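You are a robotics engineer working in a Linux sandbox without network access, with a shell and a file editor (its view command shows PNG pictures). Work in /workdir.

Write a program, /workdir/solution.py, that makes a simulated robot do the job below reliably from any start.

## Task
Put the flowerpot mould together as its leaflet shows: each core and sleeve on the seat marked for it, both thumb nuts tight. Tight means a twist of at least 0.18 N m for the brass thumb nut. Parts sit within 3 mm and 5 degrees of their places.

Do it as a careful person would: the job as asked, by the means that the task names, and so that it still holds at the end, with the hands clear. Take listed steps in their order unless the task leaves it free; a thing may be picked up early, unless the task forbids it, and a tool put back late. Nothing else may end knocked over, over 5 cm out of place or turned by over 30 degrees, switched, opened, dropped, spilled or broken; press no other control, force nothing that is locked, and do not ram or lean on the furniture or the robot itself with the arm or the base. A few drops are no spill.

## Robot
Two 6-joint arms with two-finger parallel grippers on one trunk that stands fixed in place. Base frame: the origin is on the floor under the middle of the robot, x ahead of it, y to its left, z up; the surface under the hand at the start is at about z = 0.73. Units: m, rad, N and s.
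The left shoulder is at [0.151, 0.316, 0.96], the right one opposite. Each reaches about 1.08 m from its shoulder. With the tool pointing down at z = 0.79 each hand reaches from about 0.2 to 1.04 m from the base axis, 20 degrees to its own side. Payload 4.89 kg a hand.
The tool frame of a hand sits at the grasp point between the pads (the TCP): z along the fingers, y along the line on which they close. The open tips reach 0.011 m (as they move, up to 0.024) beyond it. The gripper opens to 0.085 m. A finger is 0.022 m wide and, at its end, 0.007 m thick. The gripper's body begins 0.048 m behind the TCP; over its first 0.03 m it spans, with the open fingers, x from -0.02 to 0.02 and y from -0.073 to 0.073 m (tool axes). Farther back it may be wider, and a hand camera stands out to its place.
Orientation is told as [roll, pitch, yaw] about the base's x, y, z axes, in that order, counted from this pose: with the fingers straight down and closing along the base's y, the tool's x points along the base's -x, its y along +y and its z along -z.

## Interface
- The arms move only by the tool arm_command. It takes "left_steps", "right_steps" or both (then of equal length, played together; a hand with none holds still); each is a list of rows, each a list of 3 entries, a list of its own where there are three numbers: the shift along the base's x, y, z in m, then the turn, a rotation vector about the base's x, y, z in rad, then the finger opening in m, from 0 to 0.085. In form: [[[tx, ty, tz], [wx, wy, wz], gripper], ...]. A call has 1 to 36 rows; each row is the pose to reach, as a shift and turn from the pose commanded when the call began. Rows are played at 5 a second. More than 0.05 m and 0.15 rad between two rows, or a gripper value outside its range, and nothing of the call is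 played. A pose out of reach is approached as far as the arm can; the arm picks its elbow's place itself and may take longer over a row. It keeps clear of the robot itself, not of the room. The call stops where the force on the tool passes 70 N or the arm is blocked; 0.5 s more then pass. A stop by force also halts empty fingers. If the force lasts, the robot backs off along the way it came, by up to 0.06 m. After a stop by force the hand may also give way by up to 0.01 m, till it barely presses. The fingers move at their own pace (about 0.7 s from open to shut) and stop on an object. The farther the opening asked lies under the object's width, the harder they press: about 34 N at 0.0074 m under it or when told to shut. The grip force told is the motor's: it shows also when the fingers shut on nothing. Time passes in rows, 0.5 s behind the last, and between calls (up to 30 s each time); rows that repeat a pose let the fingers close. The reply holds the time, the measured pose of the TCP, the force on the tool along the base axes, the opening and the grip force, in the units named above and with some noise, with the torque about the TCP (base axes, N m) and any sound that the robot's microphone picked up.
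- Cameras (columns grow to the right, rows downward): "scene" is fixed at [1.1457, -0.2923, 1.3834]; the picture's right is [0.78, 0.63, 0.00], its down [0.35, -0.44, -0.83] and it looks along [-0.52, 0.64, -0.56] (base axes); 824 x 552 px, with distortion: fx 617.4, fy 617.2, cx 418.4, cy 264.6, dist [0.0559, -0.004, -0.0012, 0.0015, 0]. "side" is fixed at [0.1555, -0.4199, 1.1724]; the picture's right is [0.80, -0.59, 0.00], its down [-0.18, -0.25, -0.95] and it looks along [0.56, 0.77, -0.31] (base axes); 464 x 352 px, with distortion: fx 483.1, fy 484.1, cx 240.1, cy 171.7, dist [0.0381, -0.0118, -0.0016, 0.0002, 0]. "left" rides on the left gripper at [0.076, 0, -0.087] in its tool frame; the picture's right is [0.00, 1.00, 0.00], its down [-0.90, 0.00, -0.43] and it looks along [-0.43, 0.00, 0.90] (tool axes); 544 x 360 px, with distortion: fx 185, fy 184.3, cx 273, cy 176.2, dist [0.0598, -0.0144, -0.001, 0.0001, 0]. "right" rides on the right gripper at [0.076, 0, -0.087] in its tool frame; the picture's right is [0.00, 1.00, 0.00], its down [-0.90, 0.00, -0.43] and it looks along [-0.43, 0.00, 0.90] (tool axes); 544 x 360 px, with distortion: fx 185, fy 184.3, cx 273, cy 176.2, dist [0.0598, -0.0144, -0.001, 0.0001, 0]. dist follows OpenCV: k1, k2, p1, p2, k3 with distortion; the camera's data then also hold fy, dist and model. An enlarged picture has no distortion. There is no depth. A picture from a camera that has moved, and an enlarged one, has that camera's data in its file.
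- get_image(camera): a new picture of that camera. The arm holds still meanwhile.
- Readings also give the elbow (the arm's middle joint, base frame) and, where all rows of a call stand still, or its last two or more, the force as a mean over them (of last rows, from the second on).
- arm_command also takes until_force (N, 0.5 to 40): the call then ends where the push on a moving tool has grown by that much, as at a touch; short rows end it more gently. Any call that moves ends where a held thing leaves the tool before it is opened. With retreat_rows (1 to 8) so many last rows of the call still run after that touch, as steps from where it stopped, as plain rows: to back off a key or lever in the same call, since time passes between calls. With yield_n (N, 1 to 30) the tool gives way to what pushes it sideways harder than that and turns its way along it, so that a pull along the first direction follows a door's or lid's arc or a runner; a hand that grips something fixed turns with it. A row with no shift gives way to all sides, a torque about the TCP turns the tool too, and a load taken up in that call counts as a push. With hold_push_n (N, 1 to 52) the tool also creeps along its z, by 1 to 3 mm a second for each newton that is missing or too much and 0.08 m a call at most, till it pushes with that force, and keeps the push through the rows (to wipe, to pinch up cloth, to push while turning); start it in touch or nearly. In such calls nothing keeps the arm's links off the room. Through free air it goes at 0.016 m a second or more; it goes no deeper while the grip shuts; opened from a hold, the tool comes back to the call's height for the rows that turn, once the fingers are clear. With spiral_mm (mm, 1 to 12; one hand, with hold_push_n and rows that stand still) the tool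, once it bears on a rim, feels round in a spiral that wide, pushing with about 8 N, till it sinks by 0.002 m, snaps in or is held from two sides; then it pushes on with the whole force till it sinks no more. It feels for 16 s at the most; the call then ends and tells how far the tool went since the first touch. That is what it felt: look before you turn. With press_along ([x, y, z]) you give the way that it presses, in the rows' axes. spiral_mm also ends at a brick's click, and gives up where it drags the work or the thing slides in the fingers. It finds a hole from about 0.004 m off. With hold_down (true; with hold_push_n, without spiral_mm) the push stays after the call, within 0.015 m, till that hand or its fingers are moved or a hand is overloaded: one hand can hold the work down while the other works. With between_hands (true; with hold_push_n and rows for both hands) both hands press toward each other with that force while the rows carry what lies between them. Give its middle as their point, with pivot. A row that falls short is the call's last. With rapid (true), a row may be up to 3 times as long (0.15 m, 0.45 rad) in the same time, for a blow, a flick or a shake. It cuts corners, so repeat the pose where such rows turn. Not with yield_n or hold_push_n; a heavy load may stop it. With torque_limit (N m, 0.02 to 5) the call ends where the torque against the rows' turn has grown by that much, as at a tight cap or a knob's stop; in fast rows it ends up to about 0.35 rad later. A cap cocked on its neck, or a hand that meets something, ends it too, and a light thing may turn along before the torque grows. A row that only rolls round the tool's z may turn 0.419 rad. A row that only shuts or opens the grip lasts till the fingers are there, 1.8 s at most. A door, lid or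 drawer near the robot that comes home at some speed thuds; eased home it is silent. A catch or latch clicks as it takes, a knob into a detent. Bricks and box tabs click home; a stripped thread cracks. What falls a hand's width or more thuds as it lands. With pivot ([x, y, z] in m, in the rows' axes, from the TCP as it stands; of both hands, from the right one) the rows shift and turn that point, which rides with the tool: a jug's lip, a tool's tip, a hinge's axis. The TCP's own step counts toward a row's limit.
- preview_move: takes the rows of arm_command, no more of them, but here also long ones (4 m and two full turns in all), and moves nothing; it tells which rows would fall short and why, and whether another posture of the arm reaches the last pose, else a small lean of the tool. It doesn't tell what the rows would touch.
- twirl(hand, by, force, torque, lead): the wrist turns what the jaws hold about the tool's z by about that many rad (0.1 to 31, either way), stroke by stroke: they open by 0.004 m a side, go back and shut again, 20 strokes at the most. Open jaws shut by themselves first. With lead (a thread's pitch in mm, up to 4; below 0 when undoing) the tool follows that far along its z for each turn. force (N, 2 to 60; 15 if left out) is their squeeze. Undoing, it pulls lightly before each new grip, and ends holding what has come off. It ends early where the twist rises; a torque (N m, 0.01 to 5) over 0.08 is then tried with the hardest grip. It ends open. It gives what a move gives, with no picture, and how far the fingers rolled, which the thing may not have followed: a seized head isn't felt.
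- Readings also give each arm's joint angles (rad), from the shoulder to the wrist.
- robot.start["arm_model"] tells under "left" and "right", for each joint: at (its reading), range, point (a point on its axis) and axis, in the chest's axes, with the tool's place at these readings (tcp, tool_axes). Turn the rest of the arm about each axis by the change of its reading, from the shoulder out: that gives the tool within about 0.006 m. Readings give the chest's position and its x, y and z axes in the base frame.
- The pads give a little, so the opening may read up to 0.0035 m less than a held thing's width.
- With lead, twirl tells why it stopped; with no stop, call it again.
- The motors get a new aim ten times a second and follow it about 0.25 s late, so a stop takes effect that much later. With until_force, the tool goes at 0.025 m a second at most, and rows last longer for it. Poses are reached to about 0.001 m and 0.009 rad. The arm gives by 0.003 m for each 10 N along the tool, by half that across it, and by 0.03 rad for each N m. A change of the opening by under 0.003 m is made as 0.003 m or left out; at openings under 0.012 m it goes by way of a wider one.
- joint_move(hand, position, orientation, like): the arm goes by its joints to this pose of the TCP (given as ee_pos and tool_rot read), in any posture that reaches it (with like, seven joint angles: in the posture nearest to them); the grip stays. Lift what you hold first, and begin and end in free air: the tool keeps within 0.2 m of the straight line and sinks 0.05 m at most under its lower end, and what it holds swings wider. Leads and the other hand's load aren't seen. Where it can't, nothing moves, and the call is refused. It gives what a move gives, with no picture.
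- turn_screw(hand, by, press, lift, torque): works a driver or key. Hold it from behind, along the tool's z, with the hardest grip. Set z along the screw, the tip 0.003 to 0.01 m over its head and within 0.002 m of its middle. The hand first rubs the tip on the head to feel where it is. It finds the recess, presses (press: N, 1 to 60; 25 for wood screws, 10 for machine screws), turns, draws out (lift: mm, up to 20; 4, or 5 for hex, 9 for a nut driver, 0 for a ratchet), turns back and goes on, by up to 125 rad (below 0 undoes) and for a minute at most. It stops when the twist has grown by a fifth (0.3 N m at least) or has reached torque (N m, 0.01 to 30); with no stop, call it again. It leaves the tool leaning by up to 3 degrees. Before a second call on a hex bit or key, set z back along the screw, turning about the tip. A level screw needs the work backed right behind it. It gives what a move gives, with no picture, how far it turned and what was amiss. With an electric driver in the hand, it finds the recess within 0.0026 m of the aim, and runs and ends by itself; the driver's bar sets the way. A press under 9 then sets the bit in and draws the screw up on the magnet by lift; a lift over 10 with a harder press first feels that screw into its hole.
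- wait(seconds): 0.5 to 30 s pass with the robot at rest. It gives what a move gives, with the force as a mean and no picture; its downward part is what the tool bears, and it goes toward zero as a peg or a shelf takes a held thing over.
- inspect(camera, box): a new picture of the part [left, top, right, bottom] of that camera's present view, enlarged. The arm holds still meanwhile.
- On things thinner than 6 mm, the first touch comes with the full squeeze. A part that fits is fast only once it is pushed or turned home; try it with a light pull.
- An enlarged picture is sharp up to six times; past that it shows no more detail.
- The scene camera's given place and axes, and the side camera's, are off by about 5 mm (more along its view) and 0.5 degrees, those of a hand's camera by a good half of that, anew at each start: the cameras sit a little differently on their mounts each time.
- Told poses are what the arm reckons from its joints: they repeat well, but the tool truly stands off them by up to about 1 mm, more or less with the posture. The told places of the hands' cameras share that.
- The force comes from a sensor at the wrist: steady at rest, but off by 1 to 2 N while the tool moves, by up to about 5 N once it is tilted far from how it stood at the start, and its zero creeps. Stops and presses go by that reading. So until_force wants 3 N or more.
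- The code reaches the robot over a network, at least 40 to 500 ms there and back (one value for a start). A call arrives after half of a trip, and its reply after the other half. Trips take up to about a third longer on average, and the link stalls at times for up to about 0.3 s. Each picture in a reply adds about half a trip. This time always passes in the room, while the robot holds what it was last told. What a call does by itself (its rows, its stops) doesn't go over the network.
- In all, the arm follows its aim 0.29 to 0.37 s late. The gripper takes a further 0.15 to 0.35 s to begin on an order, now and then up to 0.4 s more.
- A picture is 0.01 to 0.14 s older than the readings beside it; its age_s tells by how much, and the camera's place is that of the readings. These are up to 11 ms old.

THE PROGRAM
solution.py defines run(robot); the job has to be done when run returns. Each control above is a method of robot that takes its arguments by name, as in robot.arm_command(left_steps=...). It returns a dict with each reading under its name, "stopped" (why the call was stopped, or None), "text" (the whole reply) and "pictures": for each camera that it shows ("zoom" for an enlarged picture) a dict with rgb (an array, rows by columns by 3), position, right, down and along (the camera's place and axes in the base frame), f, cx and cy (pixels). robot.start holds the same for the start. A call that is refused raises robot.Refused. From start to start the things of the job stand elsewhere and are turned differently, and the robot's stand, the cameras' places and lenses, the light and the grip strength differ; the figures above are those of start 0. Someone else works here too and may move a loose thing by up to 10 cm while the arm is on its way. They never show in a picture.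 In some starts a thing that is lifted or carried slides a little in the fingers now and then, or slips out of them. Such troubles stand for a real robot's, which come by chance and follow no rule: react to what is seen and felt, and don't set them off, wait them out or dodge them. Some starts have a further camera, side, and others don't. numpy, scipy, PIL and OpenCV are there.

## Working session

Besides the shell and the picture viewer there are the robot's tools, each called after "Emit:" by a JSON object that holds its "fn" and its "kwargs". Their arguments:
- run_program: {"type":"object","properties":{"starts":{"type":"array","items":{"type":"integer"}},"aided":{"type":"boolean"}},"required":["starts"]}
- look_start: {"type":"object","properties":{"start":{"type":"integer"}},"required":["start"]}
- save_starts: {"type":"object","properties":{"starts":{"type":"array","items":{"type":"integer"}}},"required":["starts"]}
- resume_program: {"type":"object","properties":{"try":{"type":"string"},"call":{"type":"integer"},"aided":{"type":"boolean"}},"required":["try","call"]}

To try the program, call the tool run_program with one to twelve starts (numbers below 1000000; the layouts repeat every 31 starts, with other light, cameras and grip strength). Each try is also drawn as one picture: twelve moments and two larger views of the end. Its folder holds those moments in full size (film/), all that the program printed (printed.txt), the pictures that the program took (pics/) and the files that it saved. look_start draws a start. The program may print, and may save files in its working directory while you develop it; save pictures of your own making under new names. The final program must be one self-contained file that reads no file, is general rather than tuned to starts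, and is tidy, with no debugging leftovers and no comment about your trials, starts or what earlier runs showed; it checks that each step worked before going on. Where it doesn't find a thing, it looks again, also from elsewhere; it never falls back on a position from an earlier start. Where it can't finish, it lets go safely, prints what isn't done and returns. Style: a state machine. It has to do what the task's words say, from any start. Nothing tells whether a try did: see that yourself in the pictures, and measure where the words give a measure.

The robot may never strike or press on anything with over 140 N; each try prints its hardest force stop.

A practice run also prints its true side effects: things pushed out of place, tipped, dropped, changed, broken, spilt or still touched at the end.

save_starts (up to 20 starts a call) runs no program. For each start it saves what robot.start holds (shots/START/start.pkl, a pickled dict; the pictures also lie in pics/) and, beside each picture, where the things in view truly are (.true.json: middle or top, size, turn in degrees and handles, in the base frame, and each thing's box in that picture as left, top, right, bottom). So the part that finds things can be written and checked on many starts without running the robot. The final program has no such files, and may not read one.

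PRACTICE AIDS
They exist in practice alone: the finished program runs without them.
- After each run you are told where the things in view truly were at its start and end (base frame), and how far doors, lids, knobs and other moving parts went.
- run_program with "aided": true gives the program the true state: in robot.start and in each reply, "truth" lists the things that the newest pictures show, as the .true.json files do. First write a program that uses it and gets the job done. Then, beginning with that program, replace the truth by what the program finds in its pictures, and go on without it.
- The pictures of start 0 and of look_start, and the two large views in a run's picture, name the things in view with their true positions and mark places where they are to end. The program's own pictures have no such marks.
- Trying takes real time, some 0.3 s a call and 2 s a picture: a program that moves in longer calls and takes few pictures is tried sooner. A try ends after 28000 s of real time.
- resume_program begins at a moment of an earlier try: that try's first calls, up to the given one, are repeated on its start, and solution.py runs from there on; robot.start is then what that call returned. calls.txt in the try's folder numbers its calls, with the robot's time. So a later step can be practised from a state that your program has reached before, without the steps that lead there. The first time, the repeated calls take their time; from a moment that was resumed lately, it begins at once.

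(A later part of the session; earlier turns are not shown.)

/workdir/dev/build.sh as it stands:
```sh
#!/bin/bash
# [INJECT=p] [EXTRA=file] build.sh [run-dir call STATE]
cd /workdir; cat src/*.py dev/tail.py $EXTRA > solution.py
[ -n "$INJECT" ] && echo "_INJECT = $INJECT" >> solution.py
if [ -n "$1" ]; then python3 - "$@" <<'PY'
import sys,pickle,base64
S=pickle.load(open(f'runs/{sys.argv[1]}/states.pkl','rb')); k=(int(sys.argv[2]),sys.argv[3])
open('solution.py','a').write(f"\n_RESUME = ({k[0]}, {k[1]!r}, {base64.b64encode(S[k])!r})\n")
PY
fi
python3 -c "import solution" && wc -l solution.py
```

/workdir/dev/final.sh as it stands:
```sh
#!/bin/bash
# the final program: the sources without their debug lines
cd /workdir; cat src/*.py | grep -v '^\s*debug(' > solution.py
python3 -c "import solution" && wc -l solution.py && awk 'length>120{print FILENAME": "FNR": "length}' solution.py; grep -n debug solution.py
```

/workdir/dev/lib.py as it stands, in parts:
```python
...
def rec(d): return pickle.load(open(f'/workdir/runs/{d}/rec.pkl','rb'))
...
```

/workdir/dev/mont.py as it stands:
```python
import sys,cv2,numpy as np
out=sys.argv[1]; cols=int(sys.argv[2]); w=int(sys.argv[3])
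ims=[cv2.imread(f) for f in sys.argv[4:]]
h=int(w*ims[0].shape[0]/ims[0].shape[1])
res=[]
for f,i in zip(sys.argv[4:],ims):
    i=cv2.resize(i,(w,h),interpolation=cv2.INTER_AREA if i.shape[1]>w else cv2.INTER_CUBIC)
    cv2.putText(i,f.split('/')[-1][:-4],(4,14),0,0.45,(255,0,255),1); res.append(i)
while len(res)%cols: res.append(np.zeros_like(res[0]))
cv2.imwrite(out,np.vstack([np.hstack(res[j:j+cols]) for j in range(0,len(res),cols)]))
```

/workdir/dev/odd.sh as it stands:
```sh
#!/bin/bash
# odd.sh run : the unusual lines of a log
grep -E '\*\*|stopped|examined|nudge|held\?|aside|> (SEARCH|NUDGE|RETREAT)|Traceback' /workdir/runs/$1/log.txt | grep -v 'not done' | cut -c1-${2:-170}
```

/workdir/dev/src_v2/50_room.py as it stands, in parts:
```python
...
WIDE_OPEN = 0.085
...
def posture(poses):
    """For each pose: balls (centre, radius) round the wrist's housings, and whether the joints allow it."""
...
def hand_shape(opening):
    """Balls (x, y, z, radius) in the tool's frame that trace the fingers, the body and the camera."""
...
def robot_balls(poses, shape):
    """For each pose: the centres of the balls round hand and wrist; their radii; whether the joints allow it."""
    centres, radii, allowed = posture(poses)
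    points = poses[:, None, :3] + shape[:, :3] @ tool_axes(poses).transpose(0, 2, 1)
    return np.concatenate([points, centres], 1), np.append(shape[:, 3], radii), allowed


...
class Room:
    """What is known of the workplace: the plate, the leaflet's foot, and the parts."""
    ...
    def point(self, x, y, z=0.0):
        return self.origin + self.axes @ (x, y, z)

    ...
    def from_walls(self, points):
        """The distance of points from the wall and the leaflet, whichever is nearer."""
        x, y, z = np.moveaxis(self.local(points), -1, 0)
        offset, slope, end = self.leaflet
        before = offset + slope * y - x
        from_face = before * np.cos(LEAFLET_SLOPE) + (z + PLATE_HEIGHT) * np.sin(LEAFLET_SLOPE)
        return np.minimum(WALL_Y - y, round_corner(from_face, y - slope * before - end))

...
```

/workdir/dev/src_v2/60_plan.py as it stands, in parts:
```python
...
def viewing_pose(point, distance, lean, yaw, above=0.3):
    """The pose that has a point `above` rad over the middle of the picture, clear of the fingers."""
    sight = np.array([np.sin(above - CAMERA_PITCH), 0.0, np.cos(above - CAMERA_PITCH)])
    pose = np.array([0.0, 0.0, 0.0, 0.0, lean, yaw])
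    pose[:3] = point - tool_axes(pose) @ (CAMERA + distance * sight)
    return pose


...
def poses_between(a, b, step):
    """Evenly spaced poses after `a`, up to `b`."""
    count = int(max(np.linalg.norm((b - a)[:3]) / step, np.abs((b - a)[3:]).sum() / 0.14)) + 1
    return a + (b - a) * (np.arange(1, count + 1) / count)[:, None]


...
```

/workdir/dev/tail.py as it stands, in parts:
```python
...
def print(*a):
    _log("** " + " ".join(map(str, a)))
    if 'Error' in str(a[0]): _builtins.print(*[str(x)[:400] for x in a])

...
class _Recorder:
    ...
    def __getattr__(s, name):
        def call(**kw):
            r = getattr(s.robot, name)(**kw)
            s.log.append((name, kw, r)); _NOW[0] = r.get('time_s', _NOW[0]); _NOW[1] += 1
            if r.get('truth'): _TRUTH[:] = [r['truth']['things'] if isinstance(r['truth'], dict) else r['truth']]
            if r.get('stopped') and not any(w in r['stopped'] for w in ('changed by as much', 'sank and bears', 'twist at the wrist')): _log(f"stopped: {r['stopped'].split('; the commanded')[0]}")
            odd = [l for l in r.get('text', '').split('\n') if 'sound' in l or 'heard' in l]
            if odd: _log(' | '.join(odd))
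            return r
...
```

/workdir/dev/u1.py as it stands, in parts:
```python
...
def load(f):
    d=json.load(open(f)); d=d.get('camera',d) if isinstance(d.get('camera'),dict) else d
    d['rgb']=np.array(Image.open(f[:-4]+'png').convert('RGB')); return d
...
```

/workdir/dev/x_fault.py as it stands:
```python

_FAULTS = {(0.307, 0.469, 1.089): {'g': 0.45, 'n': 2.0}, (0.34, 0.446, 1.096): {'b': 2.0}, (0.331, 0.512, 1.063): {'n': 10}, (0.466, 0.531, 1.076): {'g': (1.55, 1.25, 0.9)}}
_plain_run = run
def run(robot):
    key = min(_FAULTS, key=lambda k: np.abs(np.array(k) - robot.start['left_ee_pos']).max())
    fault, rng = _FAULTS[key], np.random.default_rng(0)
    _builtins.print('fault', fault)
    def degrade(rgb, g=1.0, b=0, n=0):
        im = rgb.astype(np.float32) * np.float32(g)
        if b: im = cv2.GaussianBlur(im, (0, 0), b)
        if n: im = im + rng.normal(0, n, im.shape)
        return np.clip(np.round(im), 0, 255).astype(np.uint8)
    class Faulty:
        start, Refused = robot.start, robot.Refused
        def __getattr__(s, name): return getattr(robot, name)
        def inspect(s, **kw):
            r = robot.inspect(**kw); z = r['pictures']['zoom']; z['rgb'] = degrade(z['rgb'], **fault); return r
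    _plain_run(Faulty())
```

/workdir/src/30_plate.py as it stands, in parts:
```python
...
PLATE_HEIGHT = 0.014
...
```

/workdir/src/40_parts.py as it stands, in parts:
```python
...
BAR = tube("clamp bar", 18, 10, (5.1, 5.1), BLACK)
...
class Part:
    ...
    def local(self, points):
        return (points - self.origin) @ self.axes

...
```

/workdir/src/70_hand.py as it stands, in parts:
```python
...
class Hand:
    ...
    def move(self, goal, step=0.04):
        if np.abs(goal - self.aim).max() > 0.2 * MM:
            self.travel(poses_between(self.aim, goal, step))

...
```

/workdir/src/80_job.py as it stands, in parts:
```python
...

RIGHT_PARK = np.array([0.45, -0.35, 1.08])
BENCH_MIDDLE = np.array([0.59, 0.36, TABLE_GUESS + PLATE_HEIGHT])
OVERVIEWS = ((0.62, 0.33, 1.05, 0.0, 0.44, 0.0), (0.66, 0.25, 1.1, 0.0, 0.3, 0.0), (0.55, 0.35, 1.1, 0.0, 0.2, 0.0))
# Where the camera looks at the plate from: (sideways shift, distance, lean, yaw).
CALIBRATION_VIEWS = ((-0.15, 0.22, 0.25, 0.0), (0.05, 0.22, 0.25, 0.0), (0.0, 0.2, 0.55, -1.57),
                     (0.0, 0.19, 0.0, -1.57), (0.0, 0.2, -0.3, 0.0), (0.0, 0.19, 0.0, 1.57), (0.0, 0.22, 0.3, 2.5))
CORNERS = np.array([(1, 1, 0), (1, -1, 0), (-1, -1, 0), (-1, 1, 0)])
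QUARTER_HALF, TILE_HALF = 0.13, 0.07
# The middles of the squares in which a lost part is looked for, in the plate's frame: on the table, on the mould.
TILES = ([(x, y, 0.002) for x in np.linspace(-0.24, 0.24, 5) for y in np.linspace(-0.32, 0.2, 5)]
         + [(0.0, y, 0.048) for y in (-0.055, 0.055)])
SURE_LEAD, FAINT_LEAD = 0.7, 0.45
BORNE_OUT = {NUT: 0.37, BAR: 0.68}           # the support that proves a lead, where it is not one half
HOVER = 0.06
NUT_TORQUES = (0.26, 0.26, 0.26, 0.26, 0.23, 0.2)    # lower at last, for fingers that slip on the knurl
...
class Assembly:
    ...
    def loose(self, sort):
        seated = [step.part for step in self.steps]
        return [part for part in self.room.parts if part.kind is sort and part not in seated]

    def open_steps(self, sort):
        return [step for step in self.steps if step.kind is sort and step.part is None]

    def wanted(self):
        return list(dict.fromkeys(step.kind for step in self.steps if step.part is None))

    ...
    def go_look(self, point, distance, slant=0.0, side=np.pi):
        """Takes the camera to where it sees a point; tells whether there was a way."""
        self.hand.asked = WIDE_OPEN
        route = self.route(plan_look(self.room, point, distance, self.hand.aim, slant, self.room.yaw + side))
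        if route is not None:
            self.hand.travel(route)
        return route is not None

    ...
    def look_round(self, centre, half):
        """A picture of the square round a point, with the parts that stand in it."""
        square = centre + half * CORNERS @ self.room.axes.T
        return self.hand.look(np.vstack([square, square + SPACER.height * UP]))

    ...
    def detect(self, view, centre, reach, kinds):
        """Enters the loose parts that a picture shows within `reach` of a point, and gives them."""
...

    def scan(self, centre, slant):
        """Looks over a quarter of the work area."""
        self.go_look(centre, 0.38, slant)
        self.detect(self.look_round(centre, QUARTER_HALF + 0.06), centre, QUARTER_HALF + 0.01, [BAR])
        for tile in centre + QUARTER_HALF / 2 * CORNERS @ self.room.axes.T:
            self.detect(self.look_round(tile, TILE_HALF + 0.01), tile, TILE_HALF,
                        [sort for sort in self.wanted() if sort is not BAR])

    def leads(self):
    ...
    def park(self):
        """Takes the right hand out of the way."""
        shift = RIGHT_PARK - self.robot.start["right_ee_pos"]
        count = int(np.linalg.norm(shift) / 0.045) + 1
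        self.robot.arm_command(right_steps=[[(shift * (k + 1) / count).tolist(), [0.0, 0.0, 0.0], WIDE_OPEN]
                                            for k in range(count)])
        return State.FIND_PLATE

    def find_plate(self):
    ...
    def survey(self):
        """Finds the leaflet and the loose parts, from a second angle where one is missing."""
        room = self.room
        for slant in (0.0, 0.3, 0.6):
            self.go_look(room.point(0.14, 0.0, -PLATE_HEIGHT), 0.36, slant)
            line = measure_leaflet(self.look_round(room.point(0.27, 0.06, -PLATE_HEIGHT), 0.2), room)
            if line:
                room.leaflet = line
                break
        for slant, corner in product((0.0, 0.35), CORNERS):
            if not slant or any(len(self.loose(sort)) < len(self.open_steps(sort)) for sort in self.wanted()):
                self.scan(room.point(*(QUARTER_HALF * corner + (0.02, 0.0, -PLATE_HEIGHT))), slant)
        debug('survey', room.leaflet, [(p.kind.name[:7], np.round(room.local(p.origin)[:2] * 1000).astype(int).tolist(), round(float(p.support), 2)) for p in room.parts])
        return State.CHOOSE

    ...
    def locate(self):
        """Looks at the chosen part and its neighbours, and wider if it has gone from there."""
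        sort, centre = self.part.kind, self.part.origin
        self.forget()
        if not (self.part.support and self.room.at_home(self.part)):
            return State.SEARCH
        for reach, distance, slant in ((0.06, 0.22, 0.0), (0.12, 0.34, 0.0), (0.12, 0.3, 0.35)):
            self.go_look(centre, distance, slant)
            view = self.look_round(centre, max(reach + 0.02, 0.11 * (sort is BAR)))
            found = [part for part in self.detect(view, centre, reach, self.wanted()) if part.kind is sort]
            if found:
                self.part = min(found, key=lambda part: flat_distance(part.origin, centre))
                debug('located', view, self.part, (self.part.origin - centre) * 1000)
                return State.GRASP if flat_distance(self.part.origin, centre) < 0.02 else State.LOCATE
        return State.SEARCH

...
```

```bash
cd /workdir; dev/final.sh; for r in $(ls runs | grep -E '^036'); do echo == $r; grep -E 'gains|calibrated' runs/$r/log.txt | cut -c1-200; grep survey runs/$r/log.txt | sed 's/.*)) //' | cut -c1-500; dev/odd.sh $r; grep -E 'located|close|grip |check' runs/$r/log.txt | awk '{printf "%s:%s ", substr($3,1,3), substr($4,2)}'; echo; done
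```

```text
1898 solution.py
== 036_start3033
27 #17 calibrated [-2.517  1.212  0.286 -5.382 -7.013  0.608] [0.548 0.354 0.744 0.002] 0.424 7
27 #17 gains [118.9 117.2 119.2]
[('red sle', [80, -64], 0.65), ('thumb n', [190, 129], 0.66), ('thumb n', [26, 213], 0.68), ('medium ', [91, 144], 0.62), ('blue sl', [156, -154], 0.68), ('clamp b', [-168, -44], 0.69), ('large c', [-20, 146], 0.73)]
202 #139 ** GRASP: the yellow sleeve is not where it was
330 #217 > SEARCH
346 #225 examined s0.32 [ 0.  78.  66.5] 0 [-8.8 82.4 32.5] 90.22 | err [-114.3  121.    29.8] true tilt 0
374 #239 examined s0.37 [-13.4  79.9  48. ] 0.71 [-25.7  74.6   0.9] 88.59 | err [-131.1  113.1   -1.7] true tilt 0
401 #251 examined s0.31 [-118.1   24.6    2. ] 0.73 [-119.6   23.9   -5.3] 87.79 | err [-225.    62.3   -8. ] true tilt 0
452 #275 examined s0.35 [-303.1  109.5    2. ] 0.78 [-306.5  121.9  -14.6] 97.07 | err [-412.1  159.9  -17.3] true tilt 0
481 #287 examined s0.31 [ -28.3 -251.1    2. ] 0.75 [ -30.9 -253.3  -11.9] 94.16 | err [-170.6  -41.7  -14.6] true tilt 0
529 #303 examined s0.31 [-216.8 -110.1    2. ] 0.74 [-217.7 -109.8   -6. ] 91.54 | err [-322.7  -71.6   -8.6] true tilt 0
571 #321 examined s0.36 [ -38.4 -266.3    2. ] 0.75 [ -31.3 -253.1  -12.8] 86.65 | err [-171.   -41.6  -15.5] true tilt 0
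612 #337 examined s0.31 [13.5 85.3  2. ] 0.67 [22.8 57.7  1.8] 91.46 | err [-82.6  96.4  -0.9] true tilt 0
634 #345 examined s0.28 [-16.9  85.2   2. ] 0.66 [-25.7  74.4   1.5] 89.74 | err [-131.2  113.    -1.2] true tilt 0
657 #353 examined s0.30 [19.1 70.1 48. ] 0.62 [11.9 84.2  2.1] 70.28 | err [-93.6 122.8  -0.6] true tilt 0
678 #361 examined s0.34 [-27.1 -76.9   2. ] 0.67 [-26.3 -73.7   1.5] 90.33 | err [-131.4  -35.1   -1.1] true tilt 0
699 #369 examined s0.68 [104.7 -39.9   2. ] 0.66 [104.8 -39.9   2.8] 0.0952 | err [-0.4 -1.1  0.1] true tilt 0
733 #388 > SEARCH
750 #396 examined s0.30 [ -0.  -78.   66.5] 0 [-14.6 -82.9  33.6] 90.07 | err [ -14.7 -162.3   16.9] true tilt 0
793 #418 examined s0.33 [ 0.1 75.7 48. ] 0.7 [-12.3  84.1   1.7] 88.64 | err [-12.8   4.7 -14.9] true tilt 0
821 #432 examined s0.39 [  98.7 -251.5    2. ] 0.7 [  97.5 -253.8    0.2] 90.32 | err [-42.2 -42.   -2.5] true tilt 0
852 #446 examined s0.34 [-217.  -109.7    2. ] 0.71 [-217.9 -110.6   -7.9] 90.98 | err [-217.9 -190.4  -24.5] true tilt 0
881 #458 examined s0.32 [ -38.2 -266.5    2. ] 0.78 [ -31.3 -252.5  -11.2] 86.6 | err [-171.1  -41.   -13.9] true tilt 0
924 #478 examined s0.34 [-303.1  110.     2. ] 0.81 [-307.   121.1  -12.6] 87.04 | err [-307.5   41.1  -29.3] true tilt 0
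981 #500 examined s0.31 [ 12.5 -85.8   2. ] 0.66 [ 14.1 -84.1   5.8] 59.9 | err [  14.  -163.5  -10.9] true tilt 0
1002 #508 examined s0.32 [-13.1 -80.4  48. ] 0.65 [-16.4 -84.3   1.2] 90.22 | err [ -16.5 -163.7  -15.5] true tilt 0
1024 #516 examined s0.30 [ 21.  -76.1   2. ] 0.62 [ 12.8 -84.1   1.7] 88 | err [  12.7 -163.5  -15. ] true tilt 0
1044 #524 examined s0.34 [-28.8 -77.    2. ] 0.62 [-26.2 -46.5   0.9] 59.87 | err [ -26.4 -125.9  -15.8] true tilt 0
1065 #532 examined s0.28 [ 19.1 -71.4  48. ] 0.55 [ 11.5 -84.4   1.1] 74.44 | err [  11.4 -163.8  -15.6] true tilt 0
1087 #540 examined s0.34 [-119.2   25.3    2. ] 0.68 [-119.5   24.    -5.2] 92.46 | err [-119.8  -55.7  -21.9] true tilt 0
1107 #548 examined s0.39 [-26.4 -44.9  48. ] 0.57 [-26.5 -41.3   5.8] 88.11 | err [ -26.7 -120.7  -10.9] true tilt 0
1127 #556 examined s0.31 [ -28.5 -251.4    2. ] 0.68 [ -31.1 -253.   -12.4] 83.38 | err [-170.9  -41.4  -15. ] true tilt 0
1151 #568 examined s0.35 [  8.  -68.2   2. ] 0.74 [ 12.2 -84.4   0.9] 87.95 | err [  12.1 -163.8  -15.8] true tilt 0
1185 #587 examined s0.41 [ 7.5 79.2  2. ] 0.76 [22.7 74.3 -2.3] 102.5 | err [ 22.3  -5.  -19. ] true tilt 0
1225 #605 examined s0.31 [-218.2 -109.8    2. ] 0.71 [-217.9 -109.6   -6. ] 91.38 | err [-218.  -189.4  -22.7] true tilt 0
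1272 #625 examined s0.39 [  81.2 -253.3    2. ] 0.84 [  97.9 -253.9    1.3] 89.25 | err [-41.8 -42.1  -1.4] true tilt 0
1332 #651 examined s0.27 [-15.4 -83.4   2. ] 0.64 [-26.2 -72.7   1.2] 72.78 | err [ -26.4 -152.1  -15.5] true tilt 0
1352 #659 examined s0.30 [ 19.4 -75.9   2. ] 0.58 [ 12.6 -83.7   1. ] 88.55 | err [  12.5 -163.1  -15.6] true tilt 0
1372 #667 examined s0.28 [  41.2 -148.7    2. ] 0.61 [  41.3 -148.9    1.7] 37.18 | err [-98.7  62.9  -0.9] true tilt 0
1391 #675 examined s0.31 [ -34.7 -250.     2. ] 0.69 [ -31.2 -252.5  -11.2] 85.33 | err [-171.   -40.9  -13.9] true tilt 0
1411 #683 examined s0.39 [-30.1  78.   48. ] 0.67 [-16.6  81.4  33.8] 90.18 | err [-17.    2.   17.1] true tilt 0
1432 #691 examined s0.33 [-121.8   24.8    2. ] 0.63 [-114.9    9.    -9. ] 90.89 | err [-115.2  -70.6  -25.7] true tilt 0
1452 #699 examined s0.32 [ -43.9 -260.6    2. ] 0.66 [ -30.9 -253.2  -12.4] 89.58 | err [-170.7  -41.6  -15. ] true tilt 0
1472 #707 examined s0.27 [-30.7 -70.2  48. ] 0.46 [-27.1 -50.5  34.4] 91.45 | err [ -27.3 -129.9   17.7] true tilt 0
1472 #707 ** a spacer is not to be found
1472 #707 > RETREAT
loc:0.83 clo:0.90 clo:0.90 gri:0.74 che:0.75 loc:0.95 clo:1.00 clo:1.00 gri:0.79 che:0.75 loc:0.92 clo:1.00 clo:1.00 gri:0.73 che:0.80 che:0.88 che:0.85 che:0.75 loc:0.88 clo:0.99 clo:0.99 loc:0.66 loc:0.81 clo:0.87 clo:0.97 gri:0.90 che:0.87 loc:0.90 clo:0.94 clo:0.93 gri:0.78 che:0.90 loc:0.87 clo:1.00 clo:0.94 gri:0.72 che:0.94 clo:0.91 clo:0.99 gri:0.80 che:0.90 
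== 036_start3063
27 #17 calibrated [ 1.101  0.886  7.308 -0.473 -7.025 -2.496] [0.648 0.406 0.744 0.001] 0.204 7
27 #17 gains [ 57.6  74.1 104.8]
[('blue sl', [90, 16], 0.99), ('thumb n', [127, 195], 1.0), ('medium ', [90, 144], 0.72), ('small c', [35, 144], 0.71), ('clamp b', [73, -205], 0.93), ('yellow ', [200, -21], 0.97), ('pouring', [90, -151], 0.99), ('pouring', [34, -150], 0.96), ('spacer', [115, -49], 0.96), ('spacer', [-78, -102], 0.93), ('red sle', [-101, -8], 0.85), ('pouring', [-21, -150], 1.0), ('large c', [-20, 145], 0.77), ('thumb n', [-110, 132], 0.96)]
333 #219 aside [ 0.7 -0.2  0.1 -3.  -4.  -1.9] [ 226.1 -114.    10.8]
416 #264 aside [ 0.3  0.2 -0.1  0.   2.   0. ] [160.1  73.2  14.4]
937 #398 > RETREAT
loc:0.79 clo:1.00 clo:0.88 gri:0.90 che:0.70 loc:0.85 clo:0.97 clo:0.82 gri:0.78 che:0.75 loc:0.86 clo:1.00 clo:0.90 gri:0.75 che:0.78 che:0.97 che:0.93 che:0.97 loc:0.84 clo:1.00 clo:1.00 gri:0.93 che:1.00 loc:0.84 clo:1.00 clo:1.00 gri:0.88 che:1.00 loc:0.90 clo:1.00 clo:1.00 gri:0.91 che:0.97 loc:0.97 clo:1.00 clo:0.99 gri:0.89 che:0.87 loc:0.94 clo:0.96 clo:0.99 gri:0.79 che:0.88 che:1.00 che:1.00 che:0.97 che:0.84 che:0.85 loc:0.98 clo:0.76 clo:0.60 loc:1.00 clo:1.00 clo:0.84 gri:0.91 che:0.85 che:0.88 loc:0.96 clo:0.94 clo:1.00 loc:0.93 clo:0.91 clo:0.93 gri:0.87 che:0.88 loc:0.90 clo:0.96 clo:1.00 gri:0.90 che:0.90 loc:1.00 clo:0.97 clo:0.88 gri:0.77 che:0.94 loc:1.00 clo:0.96 clo:0.84 gri:0.92 che:0.85 loc:1.00 clo:0.96 clo:0.87 gri:0.84 che:0.93 che:0.85 che:0.79 che:0.97 che:0.99 che:0.99 
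== 036_start3083
30 #17 calibrated [-1.571  2.139  2.533  2.124 -0.833  3.663] [ 0.497  0.455  0.744 -0.001] 0.2376 7
30 #17 gains [92.  93.6 94.1]
[('thumb n', [175, 201], 0.94), ('red sle', [140, 5], 0.99), ('yellow ', [33, 214], 0.97), ('small c', [35, 144], 0.73), ('medium ', [89, 145], 0.69), ('clamp b', [194, -152], 0.81), ('thumb n', [229, 3], 0.97), ('pouring', [35, -150], 0.87), ('blue sl', [59, -216], 0.82), ('pouring', [90, -150], 0.79), ('spacer', [45, -21], 0.87), ('pouring', [-21, -150], 0.96), ('spacer', [-160, -108], 0.88), ('large c', [-21, 145], 0.79)]
93 #59 > SEARCH
112 #67 examined s0.72 [  0.6 -43.   16. ] 0 [ -0.4 -42.9   8.5] 0.2603 | err [-1.8  0.2  0.1] true tilt 0
250 #142 ** GRASP: the red sleeve is not where it was
718 #306 aside [ 0.2 -0.6  0.2  0.   2.   0. ] [180.4  92.9  14. ]
1074 #407 > RETREAT
loc:0.79 clo:1.00 clo:1.00 gri:0.93 che:1.00 loc:0.82 clo:1.00 clo:1.00 gri:0.93 che:0.65 loc:0.96 clo:1.00 clo:1.00 gri:0.84 che:0.78 che:0.93 che:0.85 che:0.95 loc:0.87 clo:0.99 clo:0.99 gri:0.90 che:0.90 loc:0.96 clo:0.96 loc:0.91 loc:0.85 clo:1.00 clo:1.00 gri:0.87 che:0.97 loc:0.85 clo:1.00 clo:1.00 gri:0.83 che:0.97 loc:0.63 clo:0.93 clo:0.94 gri:0.94 che:0.82 loc:0.65 clo:1.00 clo:1.00 gri:0.77 che:0.85 che:0.99 che:1.00 che:0.97 che:0.81 che:0.84 loc:0.80 clo:0.69 clo:0.68 gri:0.59 che:0.86 che:0.83 loc:0.79 clo:0.97 clo:1.00 gri:0.91 che:0.93 loc:0.96 clo:0.96 clo:0.88 loc:0.90 clo:1.00 clo:1.00 gri:0.90 che:0.91 loc:0.79 clo:0.93 clo:0.85 gri:0.86 che:0.82 loc:0.99 clo:0.96 clo:0.87 gri:0.91 che:0.85 loc:0.99 clo:0.97 clo:0.82 gri:0.84 che:0.90 che:0.94 che:0.88 che:0.97 che:0.97 che:1.00 
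== 036_start3091
29 #18 calibrated [ 0.685  1.326  1.86  -3.318 -5.283  4.846] [0.598 0.306 0.744 0.001] 0.1575 7
29 #18 gains [271.7 261.7 264.3]
[('thumb n', [151, 117], 1.0), ('spacer', [90, 34], 0.75), ('yellow ', [136, 187], 1.0), ('blue sl', [35, 229], 0.99), ('medium ', [91, 145], 0.71), ('small c', [36, 144], 0.71), ('clamp b', [160, -125], 0.8), ('spacer', [223, -144], 0.94), ('pouring', [90, -150], 0.96), ('pouring', [35, -150], 0.96), ('pouring', [-20, -150], 1.0), ('red sle', [-81, -206], 0.96), ('thumb n', [-21, 200], 1.0), ('large c', [-20, 145], 0.75)]
4 #2 stopped: stopped in row 4 (left hand): the arm was blocked
4 #2 ** FIND_PLATE: stopped in row 4 (left hand): the arm was blocked; the commanded pose is now the measured one
386 #255 aside [ 0.2  0.1  0.2  2.  -0.  -1.9] [162.1  55.8  14.2]
623 #309 aside [0.4 0.  0.2 0.  0.  0. ] [-100.3   53.3   13.5]
933 #415 > RETREAT
loc:0.74 clo:0.82 clo:0.97 gri:0.87 che:0.78 loc:0.91 clo:1.00 clo:1.00 gri:0.87 che:1.00 loc:0.81 clo:1.00 clo:0.93 gri:0.87 che:0.95 che:0.97 che:0.88 che:0.90 loc:0.94 clo:1.00 clo:1.00 gri:0.90 che:1.00 loc:0.79 clo:1.00 clo:1.00 gri:0.92 che:1.00 loc:0.94 clo:1.00 clo:1.00 gri:0.96 che:1.00 loc:0.82 clo:1.00 clo:1.00 gri:0.83 che:0.85 loc:0.82 clo:1.00 clo:1.00 gri:0.90 che:0.82 che:1.00 che:1.00 che:0.97 che:0.84 che:0.90 loc:0.88 clo:0.87 clo:0.83 gri:0.75 che:0.85 che:0.81 loc:0.96 clo:0.96 clo:0.97 loc:0.97 clo:0.97 clo:1.00 gri:0.86 che:0.91 loc:0.99 clo:0.96 clo:1.00 loc:0.90 clo:1.00 clo:1.00 gri:0.87 che:0.94 loc:1.00 clo:0.99 clo:0.90 gri:0.87 che:0.90 loc:1.00 clo:0.99 clo:0.85 gri:0.90 che:0.85 loc:1.00 clo:0.97 clo:0.84 gri:0.90 che:0.93 che:0.90 che:0.96 che:0.94 che:0.99 che:0.97 
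```

```bash
cd /workdir && python3 - <<'EOF'
import pickle,numpy as np
np.set_printoptions(precision=3,suppress=True,linewidth=200)
L=pickle.load(open('runs/036_start3091/rec.pkl','rb'))
for name,kw,r in L[:5]:
    print('---',name,{k:(np.array([x[0]+x[1] for x in v]) if 'steps' in k else v) for k,v in kw.items()})
    for k in ('time_s','left_ee_pos','left_tool_rot','left_joint angles','left_elbow','left_ft_force','right_ee_pos','right_elbow','stopped'):
        if k in r: print('  ',k,r[k])
print(L[2][2]['text'][:700])
EOF
grep -l "arm was blocked" runs/*/log.txt runs/*/printed.txt
```

```text
--- start {}
   time_s 0.0
   left_ee_pos [0.3067, 0.4695, 1.0885]
   left_tool_rot [0.002, -0.002, 0.0]
   left_joint angles [-0.759, -0.709, 0.0, 2.157, 1.45, 1.571, -0.759]
   left_elbow [-0.136, 0.224, 1.2829]
   left_ft_force [0.0, 0.0, 0.0]
   right_ee_pos [0.4703, 0.0604, 1.0674]
   right_elbow [0.1579, -0.3361, 1.3652]
   stopped None
--- arm_command {'right_steps': array([[-0.002, -0.041,  0.001,  0.   ,  0.   ,  0.   ],
       [-0.004, -0.082,  0.003,  0.   ,  0.   ,  0.   ],
       [-0.006, -0.123,  0.004,  0.   ,  0.   ,  0.   ],
       [-0.008, -0.164,  0.005,  0.   ,  0.   ,  0.   ],
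       [-0.01 , -0.205,  0.006,  0.   ,  0.   ,  0.   ],
       [-0.012, -0.246,  0.008,  0.   ,  0.   ,  0.   ],
       [-0.014, -0.287,  0.009,  0.   ,  0.   ,  0.   ],
       [-0.016, -0.328,  0.01 ,  0.   ,  0.   ,  0.   ],
       [-0.018, -0.369,  0.011,  0.   ,  0.   ,  0.   ],
       [-0.02 , -0.41 ,  0.013,  0.   ,  0.   ,  0.   ]])}
   time_s 2.7
   left_ee_pos [0.3067, 0.4694, 1.0885]
   left_tool_rot [0.002, -0.002, 0.0]
   left_joint angles [-0.759, -0.709, 0.0, 2.157, 1.45, 1.571, -0.761]
   left_elbow [-0.136, 0.224, 1.2829]
   left_ft_force [-1.1, -0.5, -0.7]
   right_ee_pos [0.4491, -0.3503, 1.0803]
   right_elbow [-0.0551, -0.3931, 1.3681]
   stopped None
--- arm_command {'left_steps': array([[ 0.035, -0.016, -0.004, -0.   ,  0.049,  0.   ],
       [ 0.07 , -0.031, -0.009, -0.   ,  0.098,  0.   ],
       [ 0.104, -0.046, -0.013, -0.001,  0.147,  0.   ],
       [ 0.139, -0.062, -0.017, -0.001,  0.196,  0.   ],
       [ 0.174, -0.077, -0.021, -0.001,  0.246,  0.   ],
       [ 0.209, -0.093, -0.026, -0.001,  0.295,  0.   ],
       [ 0.244, -0.108, -0.03 , -0.002,  0.344,  0.   ],
       [ 0.278, -0.124, -0.034, -0.002,  0.393,  0.   ],
       [ 0.313, -0.139, -0.038, -0.002,  0.442,  0.   ],
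       [ 0.313, -0.139, -0.038, -0.002,  0.442,  0.   ]])}
   time_s 4.0
   left_ee_pos [0.3631, 0.4442, 1.0821]
   left_tool_rot [0.004, 0.08, 0.0]
   left_joint angles [-0.499, -0.482, 0.0, 2.07, 1.518, 1.613, -0.497]
   left_elbow [-0.11, 0.3189, 1.337]
   left_ft_force [-1.4, 0.5, 0.0]
   right_ee_pos [0.4495, -0.3502, 1.0805]
   right_elbow [-0.054, -0.3939, 1.3691]
   stopped stopped in row 4 (left hand): the arm was blocked; the commanded pose is now the measured one
--- arm_command {'left_steps': array([[ 0.032, -0.014, -0.004, -0.   ,  0.045,  0.   ],
       [ 0.064, -0.029, -0.008, -0.001,  0.09 ,  0.   ],
       [ 0.096, -0.043, -0.012, -0.001,  0.135,  0.   ],
       [ 0.128, -0.057, -0.016, -0.002,  0.18 ,  0.   ],
       [ 0.161, -0.071, -0.02 , -0.002,  0.225,  0.   ],
       [ 0.193, -0.086, -0.024, -0.003,  0.27 ,  0.001],
       [ 0.225, -0.1  , -0.028, -0.003,  0.315,  0.001],
       [ 0.257, -0.114, -0.032, -0.004,  0.36 ,  0.001],
       [ 0.257, -0.114, -0.032, -0.004,  0.36 ,  0.001]])}
   time_s 6.4
   left_ee_pos [0.62, 0.3302, 1.0495]
   left_tool_rot [-0.002, 0.444, -0.003]
   left_joint angles [-0.068, 0.428, 0.0, 1.236, 1.22, 1.599, -0.065]
   left_elbow [0.2362, 0.4249, 1.3468]
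   left_ft_force [-1.0, 0.8, -0.4]
   right_ee_pos [0.4495, -0.3501, 1.0806]
   right_elbow [-0.054, -0.3939, 1.3691]
   stopped None
--- inspect {'camera': 'left', 'box': [149, 86, 425, 268]}
   stopped None
time_s: 4.0
left_ee_pos: [0.3631, 0.4442, 1.0821]
left_tool_rot: [0.004, 0.08, 0.0]
left_ft_force: [-1.4, 0.5, 0.0]
left_ft_torque: [-0.07, -0.19, 0.0]
left_opening: 0.0852
left_gripper_force: 0.0
left_joint angles: [-0.499, -0.482, 0.0, 2.07, 1.518, 1.613, -0.497]
left_elbow: [-0.11, 0.3189, 1.337]
right_ee_pos: [0.4495, -0.3502, 1.0805]
right_tool_rot: [0.0, 0.0, 0.002]
right_ft_force: [0.4, 0.8, 0.1]
right_ft_torque: [-0.09, 0.05, 0.01]
right_opening: 0.0852
right_gripper_force: 0.0
right_joint angles: [-0.168, -0.279, 0.0, 1.967, 1.689, 1.571, -0.169]
right_elbow: [-0.054, -0.3939, 1.3691]
left joints allow a turn about the tool's z of: [2.443, -3.491]
the left forearm leant on something
runs/017_start62/log.txt
runs/036_start3091/log.txt
runs/006_start1/printed.txt
runs/019_start62/printed.txt
```

```bash
cd /workdir && cat > dev/u8.py <<'EOF'
exec(open('/workdir/dev/lib.py').read())
import json
np.set_printoptions(precision=3)
s=pickle.load(open('shots/3091/start.pkl','rb'))
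for j in s['arm_model']['left']['joints'] if isinstance(s['arm_model']['left'],dict) and 'joints' in s['arm_model']['left'] else [s['arm_model']['left']]: print(j)
a=np.array([0.3067,0.4695,1.0885,0,0,0]); b=np.array([0.62,0.33,1.05,0,0.44,0])
for t in (0,0.1,0.18,0.25,0.35,0.5,0.7,1):
    c,r,ok=posture((a+t*(b-a))[None]); print(t,ok,c[0,:3].round(3).tolist(),(c[0,:,1]+r).max().round(3))
print({k:s[k] for k in s if 'chest' in k})
EOF
python3 dev/u8.py; python3 dev/mont.py dev/m.png 2 824 shots/3091/pics/000_scene.png shots/3091/pics/000_left.png; ls shots/3091/pics; cat runs/006_start1/printed.txt | grep -n -B2 -A2 blocked | cut -c1-300
```

```text
{'at': [-0.75974, -0.70878, 0.0, 2.15758, 1.45107, 1.57115, -0.76009], 'range': [[-2.96706, 2.96706], [-1.65806, 1.95477], [0.0, 0.0], [0.03491, 2.86234], [-1.15192, 4.76475], [-2.96706, 2.96706], [-3.05433, 3.05433]], 'point': [[0.06, 0.42, 0.0], [0.155, 0.3199, 0.0], [0.155, 0.3199, 0.0], [-0.1357, 0.2244, 0.3227], [0.1464, 0.4924, 0.3703], [0.2338, 0.4003, 0.3703], [0.3065, 0.4693, 0.2706]], 'axis': [[0.0, 0.0, -1.0], [-0.6887, 0.7251, 0.0], [0.0, 0.0, 0.0], [-0.6887, 0.7251, 0.0], [0.6887, -0.7251, 0.0], [0.7251, 0.6887, 0.0022], [-0.0014, -0.0017, 1.0]], 'slides': [False, False, False, False, False, False, False], 'tcp': [0.3067, 0.4696, 0.1285], 'tool_axes': [[-1.0, 0.0004, -0.0014], [0.0004, 1.0, 0.0017], [0.0014, 0.0017, -1.0]]}
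0 [ True] [[0.307, 0.47, 1.33], [0.234, 0.401, 1.33], [0.142, 0.498, 1.33]] 0.563
0.1 [ True] [[0.349, 0.456, 1.326], [0.266, 0.399, 1.33], [0.19, 0.51, 1.33]] 0.575
0.18 [ True] [[0.382, 0.444, 1.323], [0.295, 0.396, 1.33], [0.23, 0.514, 1.33]] 0.579
0.25 [ True] [[0.412, 0.435, 1.319], [0.321, 0.393, 1.329], [0.265, 0.515, 1.329]] 0.58
0.35 [ True] [[0.453, 0.421, 1.314], [0.36, 0.387, 1.329], [0.315, 0.513, 1.329]] 0.578
0.5 [ True] [[0.516, 0.4, 1.305], [0.422, 0.375, 1.327], [0.388, 0.505, 1.327]] 0.57
0.7 [ True] [[0.599, 0.372, 1.292], [0.505, 0.357, 1.322], [0.484, 0.489, 1.322]] 0.554
1 [ True] [[0.723, 0.33, 1.269], [0.633, 0.324, 1.311], [0.624, 0.458, 1.311]] 0.523
{'chest position': [0.0001, 0.0001, 0.9599], 'chest axes': [[1.0, 0.0, 0.0], [0.0, 1.0, 0.0], [0.0, 0.0, 1.0]]}
000_left.json
000_left.png
000_left.true.json
000_right.json
000_right.png
000_right.true.json
000_scene.json
000_scene.png
000_scene.true.json
000_side.json
000_side.png
000_side.true.json
14-go [0.478 0.55  0.83 ] err [-0.3  0.3  0.1] [-0.     0.003  0.002] None F [-0.3, -0.6, 0.0] op 0.0853 0.0 [] 5.2 t 40.7
15-go [0.533 0.55  0.83 ] err [ 0.  -0.3 -0.5] [0.    0.005 0.   ] None F [-0.3, -0.2, -0.4] op 0.0853 0.1 [] 2.8 t 42.8
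16:go [0.588 0.55  0.83 ] err [-40.5  -0.4  -0.1] [0.    0.003 0.   ] stopped in row 3 (left hand): the arm was blocked; the commanded pose is now the measured one F [-0.3, -0.1, 0.1] op 0.0853 0.0 [] 2.0 t 44.6
17:go [0.553 0.56  0.83 ] err [ -5.3 -21.6  -2.9] [ 0.     0.009 -0.003] stopped in row 2 (left hand): the arm was blocked (forearm on something outside); the commanded pose is now the measured one F [0.4, 0.1, 0.1] op 0.0853 0.1 [] 3.2 t 47.2
18-go [0.562 0.451 0.83 ] err [ 0.1 -0.6  0.6] [ 0.003 -0.004 -0.003] None F [0.0, 0.4, 0.0] op 0.0853 0.1 [] 3.3 t 49.5
19-go [0.645 0.409 0.83 ] err [-0.6  0.3 -0.5] [-0.004  0.003 -0.004] None F [-0.5, -0.1, -0.1] op 0.0853 0.1 [] 2.9 t 51.7
```

View /workdir/dev/m.png

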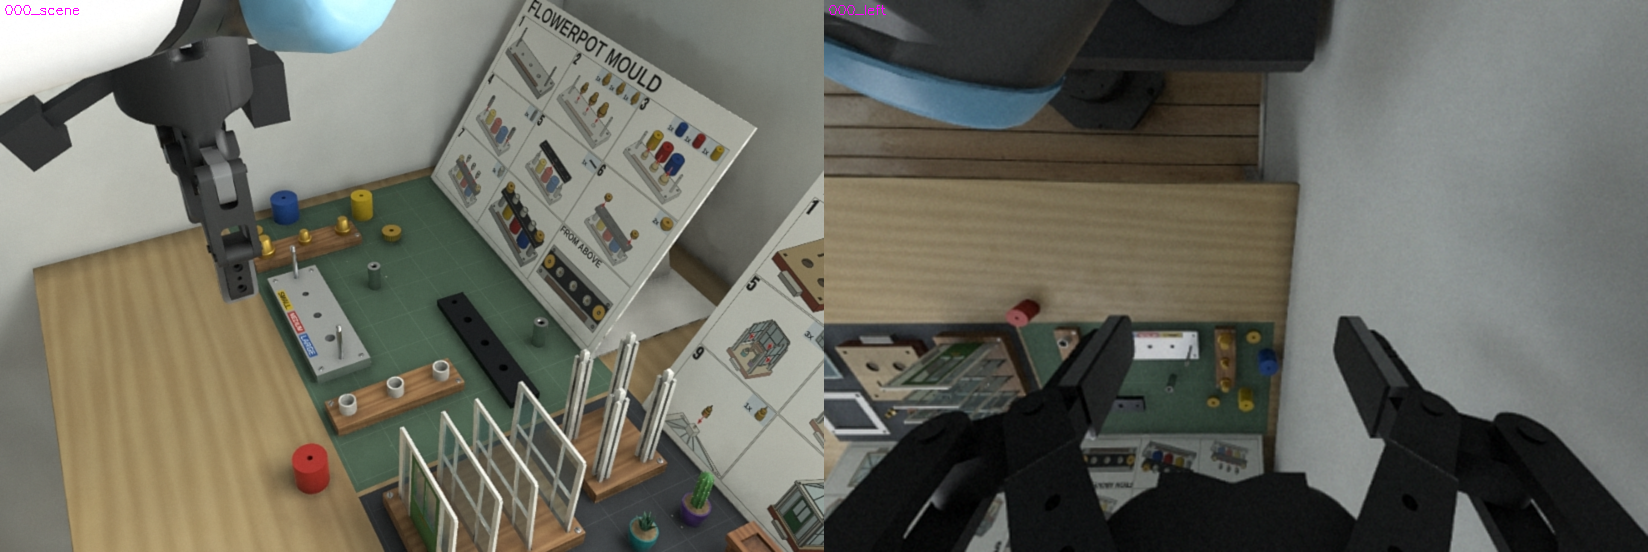

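```bash
cd /workdir && cat > dev/u9.py <<'EOF'
import glob,pickle,re,collections
C=collections.defaultdict(list)
for f in sorted(glob.glob('/workdir/runs/*/rec.pkl')):
    run=f.split('/')[-2]
    if run[:3]<'011': continue
    try: L=pickle.load(open(f,'rb'))
    except Exception as e: continue
    for i,(n,kw,r) in enumerate(L):
        for l in r.get('text','').split('\n'):
            if re.match(r'(time_s|left_|right_|chest|left joints|right joints)',l) or not l.strip(): continue
            C[re.sub(r'[-\d.]+','#',l)[:110]].append((run,i))
for k,v in sorted(C.items(),key=lambda kv:len(kv[1])): print(len(v),k,v[:6] if len(v)<12 else '')
EOF
python3 dev/u9.py | cut -c1-330
cat > dev/u10.py <<'EOF'
def debug(*a): pass
exec(open('/workdir/dev/lib.py').read()); exec(open('/workdir/src/80_job.py').read())
import json
np.set_printoptions(precision=3)
def plate_of(s):
    for f in glob.glob(f'/workdir/shots/{s}/pics/*.true.json'):
        for t in json.load(open(f))['things']:
            if t['name']=='small brass core': return np.array([t['centre'][0]-0.035,t['centre'][1]-0.145,0.744,0.0])
def gap(room,poses):
    p,r,ok=robot_balls(poses,hand_shape(WIDE_OPEN)); return (room.from_walls(p)-r).min(1),ok
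if __name__=='__main__':
    rows=[]
    for d in sorted(glob.glob('/workdir/shots/*'),key=lambda d:int(os.path.basename(d))):
        s=int(os.path.basename(d)); st=pickle.load(open(d+'/start.pkl','rb')); pl=plate_of(s); room=Room(pl)
        a=np.r_[st['left_ee_pos'],st['left_tool_rot']]; out=[gap(room,a[None])[0][0]]
        for o in OVERVIEWS:
            out.append(gap(room,poses_between(a,np.array(o),0.01))[0].min()); a=np.array(o)
        a=np.array(OVERVIEWS[0])
        for shift, distance, lean, yaw in CALIBRATION_VIEWS:
            b=viewing_pose(room.point(0.0, shift), distance, lean, room.yaw + yaw, 0.2)
            out.append(gap(room,poses_between(a,b,0.01))[0].min()); a=b
        rows.append([s,*pl[:2],*st['left_ee_pos'],*out])
    R=np.array(rows); np.set_printoptions(precision=0)
    print('min',R[:,1:].min(0)*1000); print('max',R[:,1:].max(0)*1000)
    for r in R[np.argsort(R[:,7])][:14]: print(int(r[0]),int(r[0])%31,r[1:]*1000)
EOF
python3 dev/u10.py
```

```text
1 stopped: the grip shut on nothing [('017_start62', 519)]
2 stopped in row # (left hand): the arm was blocked; the commanded pose is now the measured one [('017_start62', 558), ('036_start3091', 2)]
3 taken [('021_start56', 0), ('022_start50', 0), ('023_start50', 0)]
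11 the left forearm leant on something, up to # N [('017_start62', 549), ('017_start62', 551), ('017_start62', 552), ('017_start62', 553), ('017_start62', 554), ('017_start62', 555)]
19 stopped in row # (left hand): the held thing left the tool; the commanded pose is now the measured one 
24 left hand out of reach, approached as far as the arm can: row # (row #: the arm would meet the robot's body; s 
39 stopped: the twist at the wrist rose to the torque asked for 
82 stopped in row # (left hand): it sank and bears again, or is held from two sides; the commanded pose is now th 
83 the left tool went since the first touch: [#, #, #] 
118 fingers rolled: # 
118 strokes: # 
374 stopped in row # (left hand): the force on the tool changed by as much as was asked; the commanded pose now li 
443 stops so far: # 
4431 # times; it has an f, cx and cy of its own 
min [498. 305. 303. 402. 993.   2. -10.  54.  34.  52.  26.  39.  93.  58.  44.   8.]
max [ 698.  455.  474.  574. 1102.  124.  116.  202.  184.  180.   64.   75.  134.  111.   94.   77.]
3013 6 [ 498.  305.  305.  472. 1034.    8.  -10.   54.   34.   53.   29.   41.   93.   61.   48.   21.]
3079 10 [ 648.  305.  303.  471. 1048.    9.  -10.   54.   34.   53.   26.   39.   94.   58.   45.   10.]
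3091 22 [ 598.  305.  307.  470. 1088.    8.   -9.   54.   34.   53.   27.   40.   94.   59.   46.   13.]
7 7 [ 698.  305.  309.  468. 1056.    7.   -9.   54.   34.   52.   26.   39.   94.   58.   44.    8.]
3020 13 [ 498.  305.  308.  468. 1001.    7.   -9.   54.   34.   53.   29.   41.   93.   61.   48.   21.]
3038 0 [ 698.  305.  309.  467. 1044.    7.   -9.   54.   34.   52.   26.   39.   94.   58.   44.    8.]
3093 24 [ 598.  305.  311.  466. 1010.    6.   -9.   54.   34.   53.   27.   40.   94.   59.   46.   13.]
3017 10 [ 648.  305.  310.  467. 1047.    7.   -9.   54.   34.   53.   26.   39.   94.   58.   45.   10.]
3006 30 [ 648.  305.  312.  465. 1055.    6.   -8.   54.   34.   53.   26.   39.   94.   58.   45.   10.]
0 0 [ 698.  305.  315.  464. 1095.    5.   -8.   54.   34.   52.   26.   39.   94.   58.   44.    8.]
11 11 [ 548.  305.  316.  463. 1097.    5.   -8.   54.   34.   53.   28.   41.   94.   60.   47.   17.]
3096 27 [ 598.  305.  320.  460. 1002.    4.   -8.   54.   34.   53.   27.   40.   94.   59.   46.   13.]
3060 22 [ 598.  305.  319.  461. 1073.    5.   -8.   54.   34.   53.   27.   40.   94.   59.   46.   13.]
3066 28 [ 598.  305.  320.  460. 1085.    5.   -7.   54.   34.   53.   27.   40.   94.   59.   46.   13.]
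```

```bash
cd /workdir && cat > dev/u11.py <<'EOF'
exec(open('/workdir/dev/u10.py').read().rsplit('if __name__',1)[0])
Lf=pickle.load(open('/workdir/dev/leaf.pkl','rb')); print(type(Lf), len(Lf), list(Lf.items())[:2] if isinstance(Lf,dict) else Lf[:2])
rows=[]
for d in sorted(glob.glob('/workdir/shots/*'),key=lambda d:int(os.path.basename(d))):
    s=int(os.path.basename(d)); st=pickle.load(open(d+'/start.pkl','rb')); pl=plate_of(s); room=Room(pl)
    a=np.r_[st['left_ee_pos'],st['left_tool_rot']]; g0=gap(room,a[None])[0][0]; out=[g0]
    for shift in (0.04,0.06,0.08):
        b=a-(0,shift,0,0,0,0); g1,ok1=gap(room,poses_between(a,b,0.005)); g2,ok2=gap(room,poses_between(b,np.array(OVERVIEWS[0]),0.01))
        out+=[g1.min()-g0,g2.min(),(ok1.all() and ok2.all())/1000]
    rows.append(out)
R=np.array(rows)*1000; np.set_printoptions(precision=1); print(R.min(0))
room=Room(plate_of(0))
for shift, distance, lean, yaw in CALIBRATION_VIEWS[-2:]:
    b=viewing_pose(room.point(0.0, shift), distance, lean, room.yaw + yaw, 0.2)
    p,r,ok=robot_balls(b[None],hand_shape(WIDE_OPEN)); g=room.from_walls(p)[0]-r; k=np.argmin(g); print(b,g[k]*1000,room.local(p[0,k])*1000,r[k],len(r)-k)
EOF
python3 dev/u11.py
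```

```text
<class 'dict'> 31 [(0, (0.268, 0.0, 0.19)), (1, (0.268, -0.09, 0.237))]
[ 1.9  2.2  7.4  1.   2.  16.4  1.   2.  25.4  1. ]
[0.7 0.3 0.8 0.  0.  1.6] 44.34256800377384 [-110.   155.7  339.3] 0.065 7
[0.7 0.3 0.9 0.  0.3 2.5] 8.18787762695422 [-225.1  191.8  324.8] 0.065 7
```

```bash
cd /workdir && python3 - <<'EOF'
def sub(f,a,b):
    s=open(f).read(); assert s.count(a)==1,(f,a,s.count(a)); open(f,'w').write(s.replace(a,b))
J='src/80_job.py'
sub(J,'''        """Takes the right hand out of the way."""''','''        """Takes the right hand out of the way, and the left arm from the wall, toward which reaching out swings it."""''')
sub(J,'''                                            for k in range(count)])
''','''                                            for k in range(count)])
        self.hand.move(self.hand.aim - (0.0, OFF_THE_WALL, 0.0, 0.0, 0.0, 0.0))
''')
sub(J,'''RIGHT_PARK = np.array([0.45, -0.35, 1.08])
''','''RIGHT_PARK = np.array([0.45, -0.35, 1.08])
OFF_THE_WALL = 0.08
''')
sub(J,'(0.0, 0.22, 0.3, 2.5))','(-0.02, 0.22, 0.3, 2.5))')
sub(J,'''    def scan(self, centre, slant):
        """Looks over a quarter of the work area."""
        self.go_look(centre, 0.38, slant)
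        self.detect(self.look_round(centre, QUARTER_HALF + 0.06), centre, QUARTER_HALF + 0.01, [BAR])
        for tile in centre + QUARTER_HALF / 2 * CORNERS @ self.room.axes.T:
            self.detect(self.look_round(tile, TILE_HALF + 0.01), tile, TILE_HALF,
                        [sort for sort in self.wanted() if sort is not BAR])
''','''    def scan(self, centre, half, slant):
        """Looks over a square of the work area."""
        self.go_look(centre, 2 * half + 0.12, slant)
        self.detect(self.look_round(centre, half + 0.06), centre, half + 0.01, [BAR])
        for tile in centre + half / 2 * CORNERS @ self.room.axes.T:
            self.detect(self.look_round(tile, half / 2 + 0.015), tile, half / 2 + 0.005,
                        [sort for sort in self.wanted() if sort is not BAR])
''')
sub(J,'''from a second angle where one is missing."""''','''from a second angle and then from closer while one is missing."""''')
sub(J,'''        for slant, corner in product((0.0, 0.35), CORNERS):
            if not slant or any(len(self.loose(sort)) < len(self.open_steps(sort)) for sort in self.wanted()):
                self.scan(room.point(*(QUARTER_HALF * corner + (0.02, 0.0, -PLATE_HEIGHT))), slant)
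''','''        for middle in QUARTERS:
            self.scan(room.point(*middle), QUARTER_HALF, 0.0)
        for middle, half, slant in SECOND_LOOKS:
            if any(len(self.loose(sort)) < len(self.open_steps(sort)) for sort in self.wanted()):
                self.scan(room.point(*middle), half, slant)
''')
sub(J,'''QUARTER_HALF, TILE_HALF = 0.13, 0.07
''','''QUARTER_HALF, TILE_HALF = 0.13, 0.07
QUARTERS = QUARTER_HALF * CORNERS + (0.02, 0.0, -PLATE_HEIGHT)
# Where the camera looks again for parts that it has missed: (middle in the plate's frame, half width, slant).
SECOND_LOOKS = ([(middle, QUARTER_HALF, 0.35) for middle in QUARTERS]
                + [(middle + QUARTER_HALF / 2 * corner, QUARTER_HALF / 2, 0.0)
                   for middle, corner in product(QUARTERS, CORNERS)])
''')
sub(J,'''((0.06, 0.22, 0.0), (0.12, 0.34, 0.0), (0.12, 0.3, 0.35))''','''((0.06, 0.22, 0.0), (0.02, 0.22, 0.0), (0.12, 0.34, 0.0), (0.12, 0.3, 0.35))''')
EOF
grep -n "" dev/u4.py | sed -n 1,3p >/dev/null
python3 - <<'EOF'
s=open('/workdir/dev/tail.py').read()
s=s.replace("if 'sound' in l or 'heard' in l]","if 'sound' in l or 'heard' in l or 'leant' in l]")
s=s.replace("odd = [l for l","odd = ['** ' * ('leant' in l) + l for l")
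open('/workdir/dev/tail.py','w').write(s)
EOF
EXTRA=dev/x_fault.py dev/build.sh; awk 'length>120{print FILENAME": "FNR}' src/*.py
```

```text
2054 solution.py
src/80_job.py: 252
src/80_job.py: 284
src/80_job.py: 344
```

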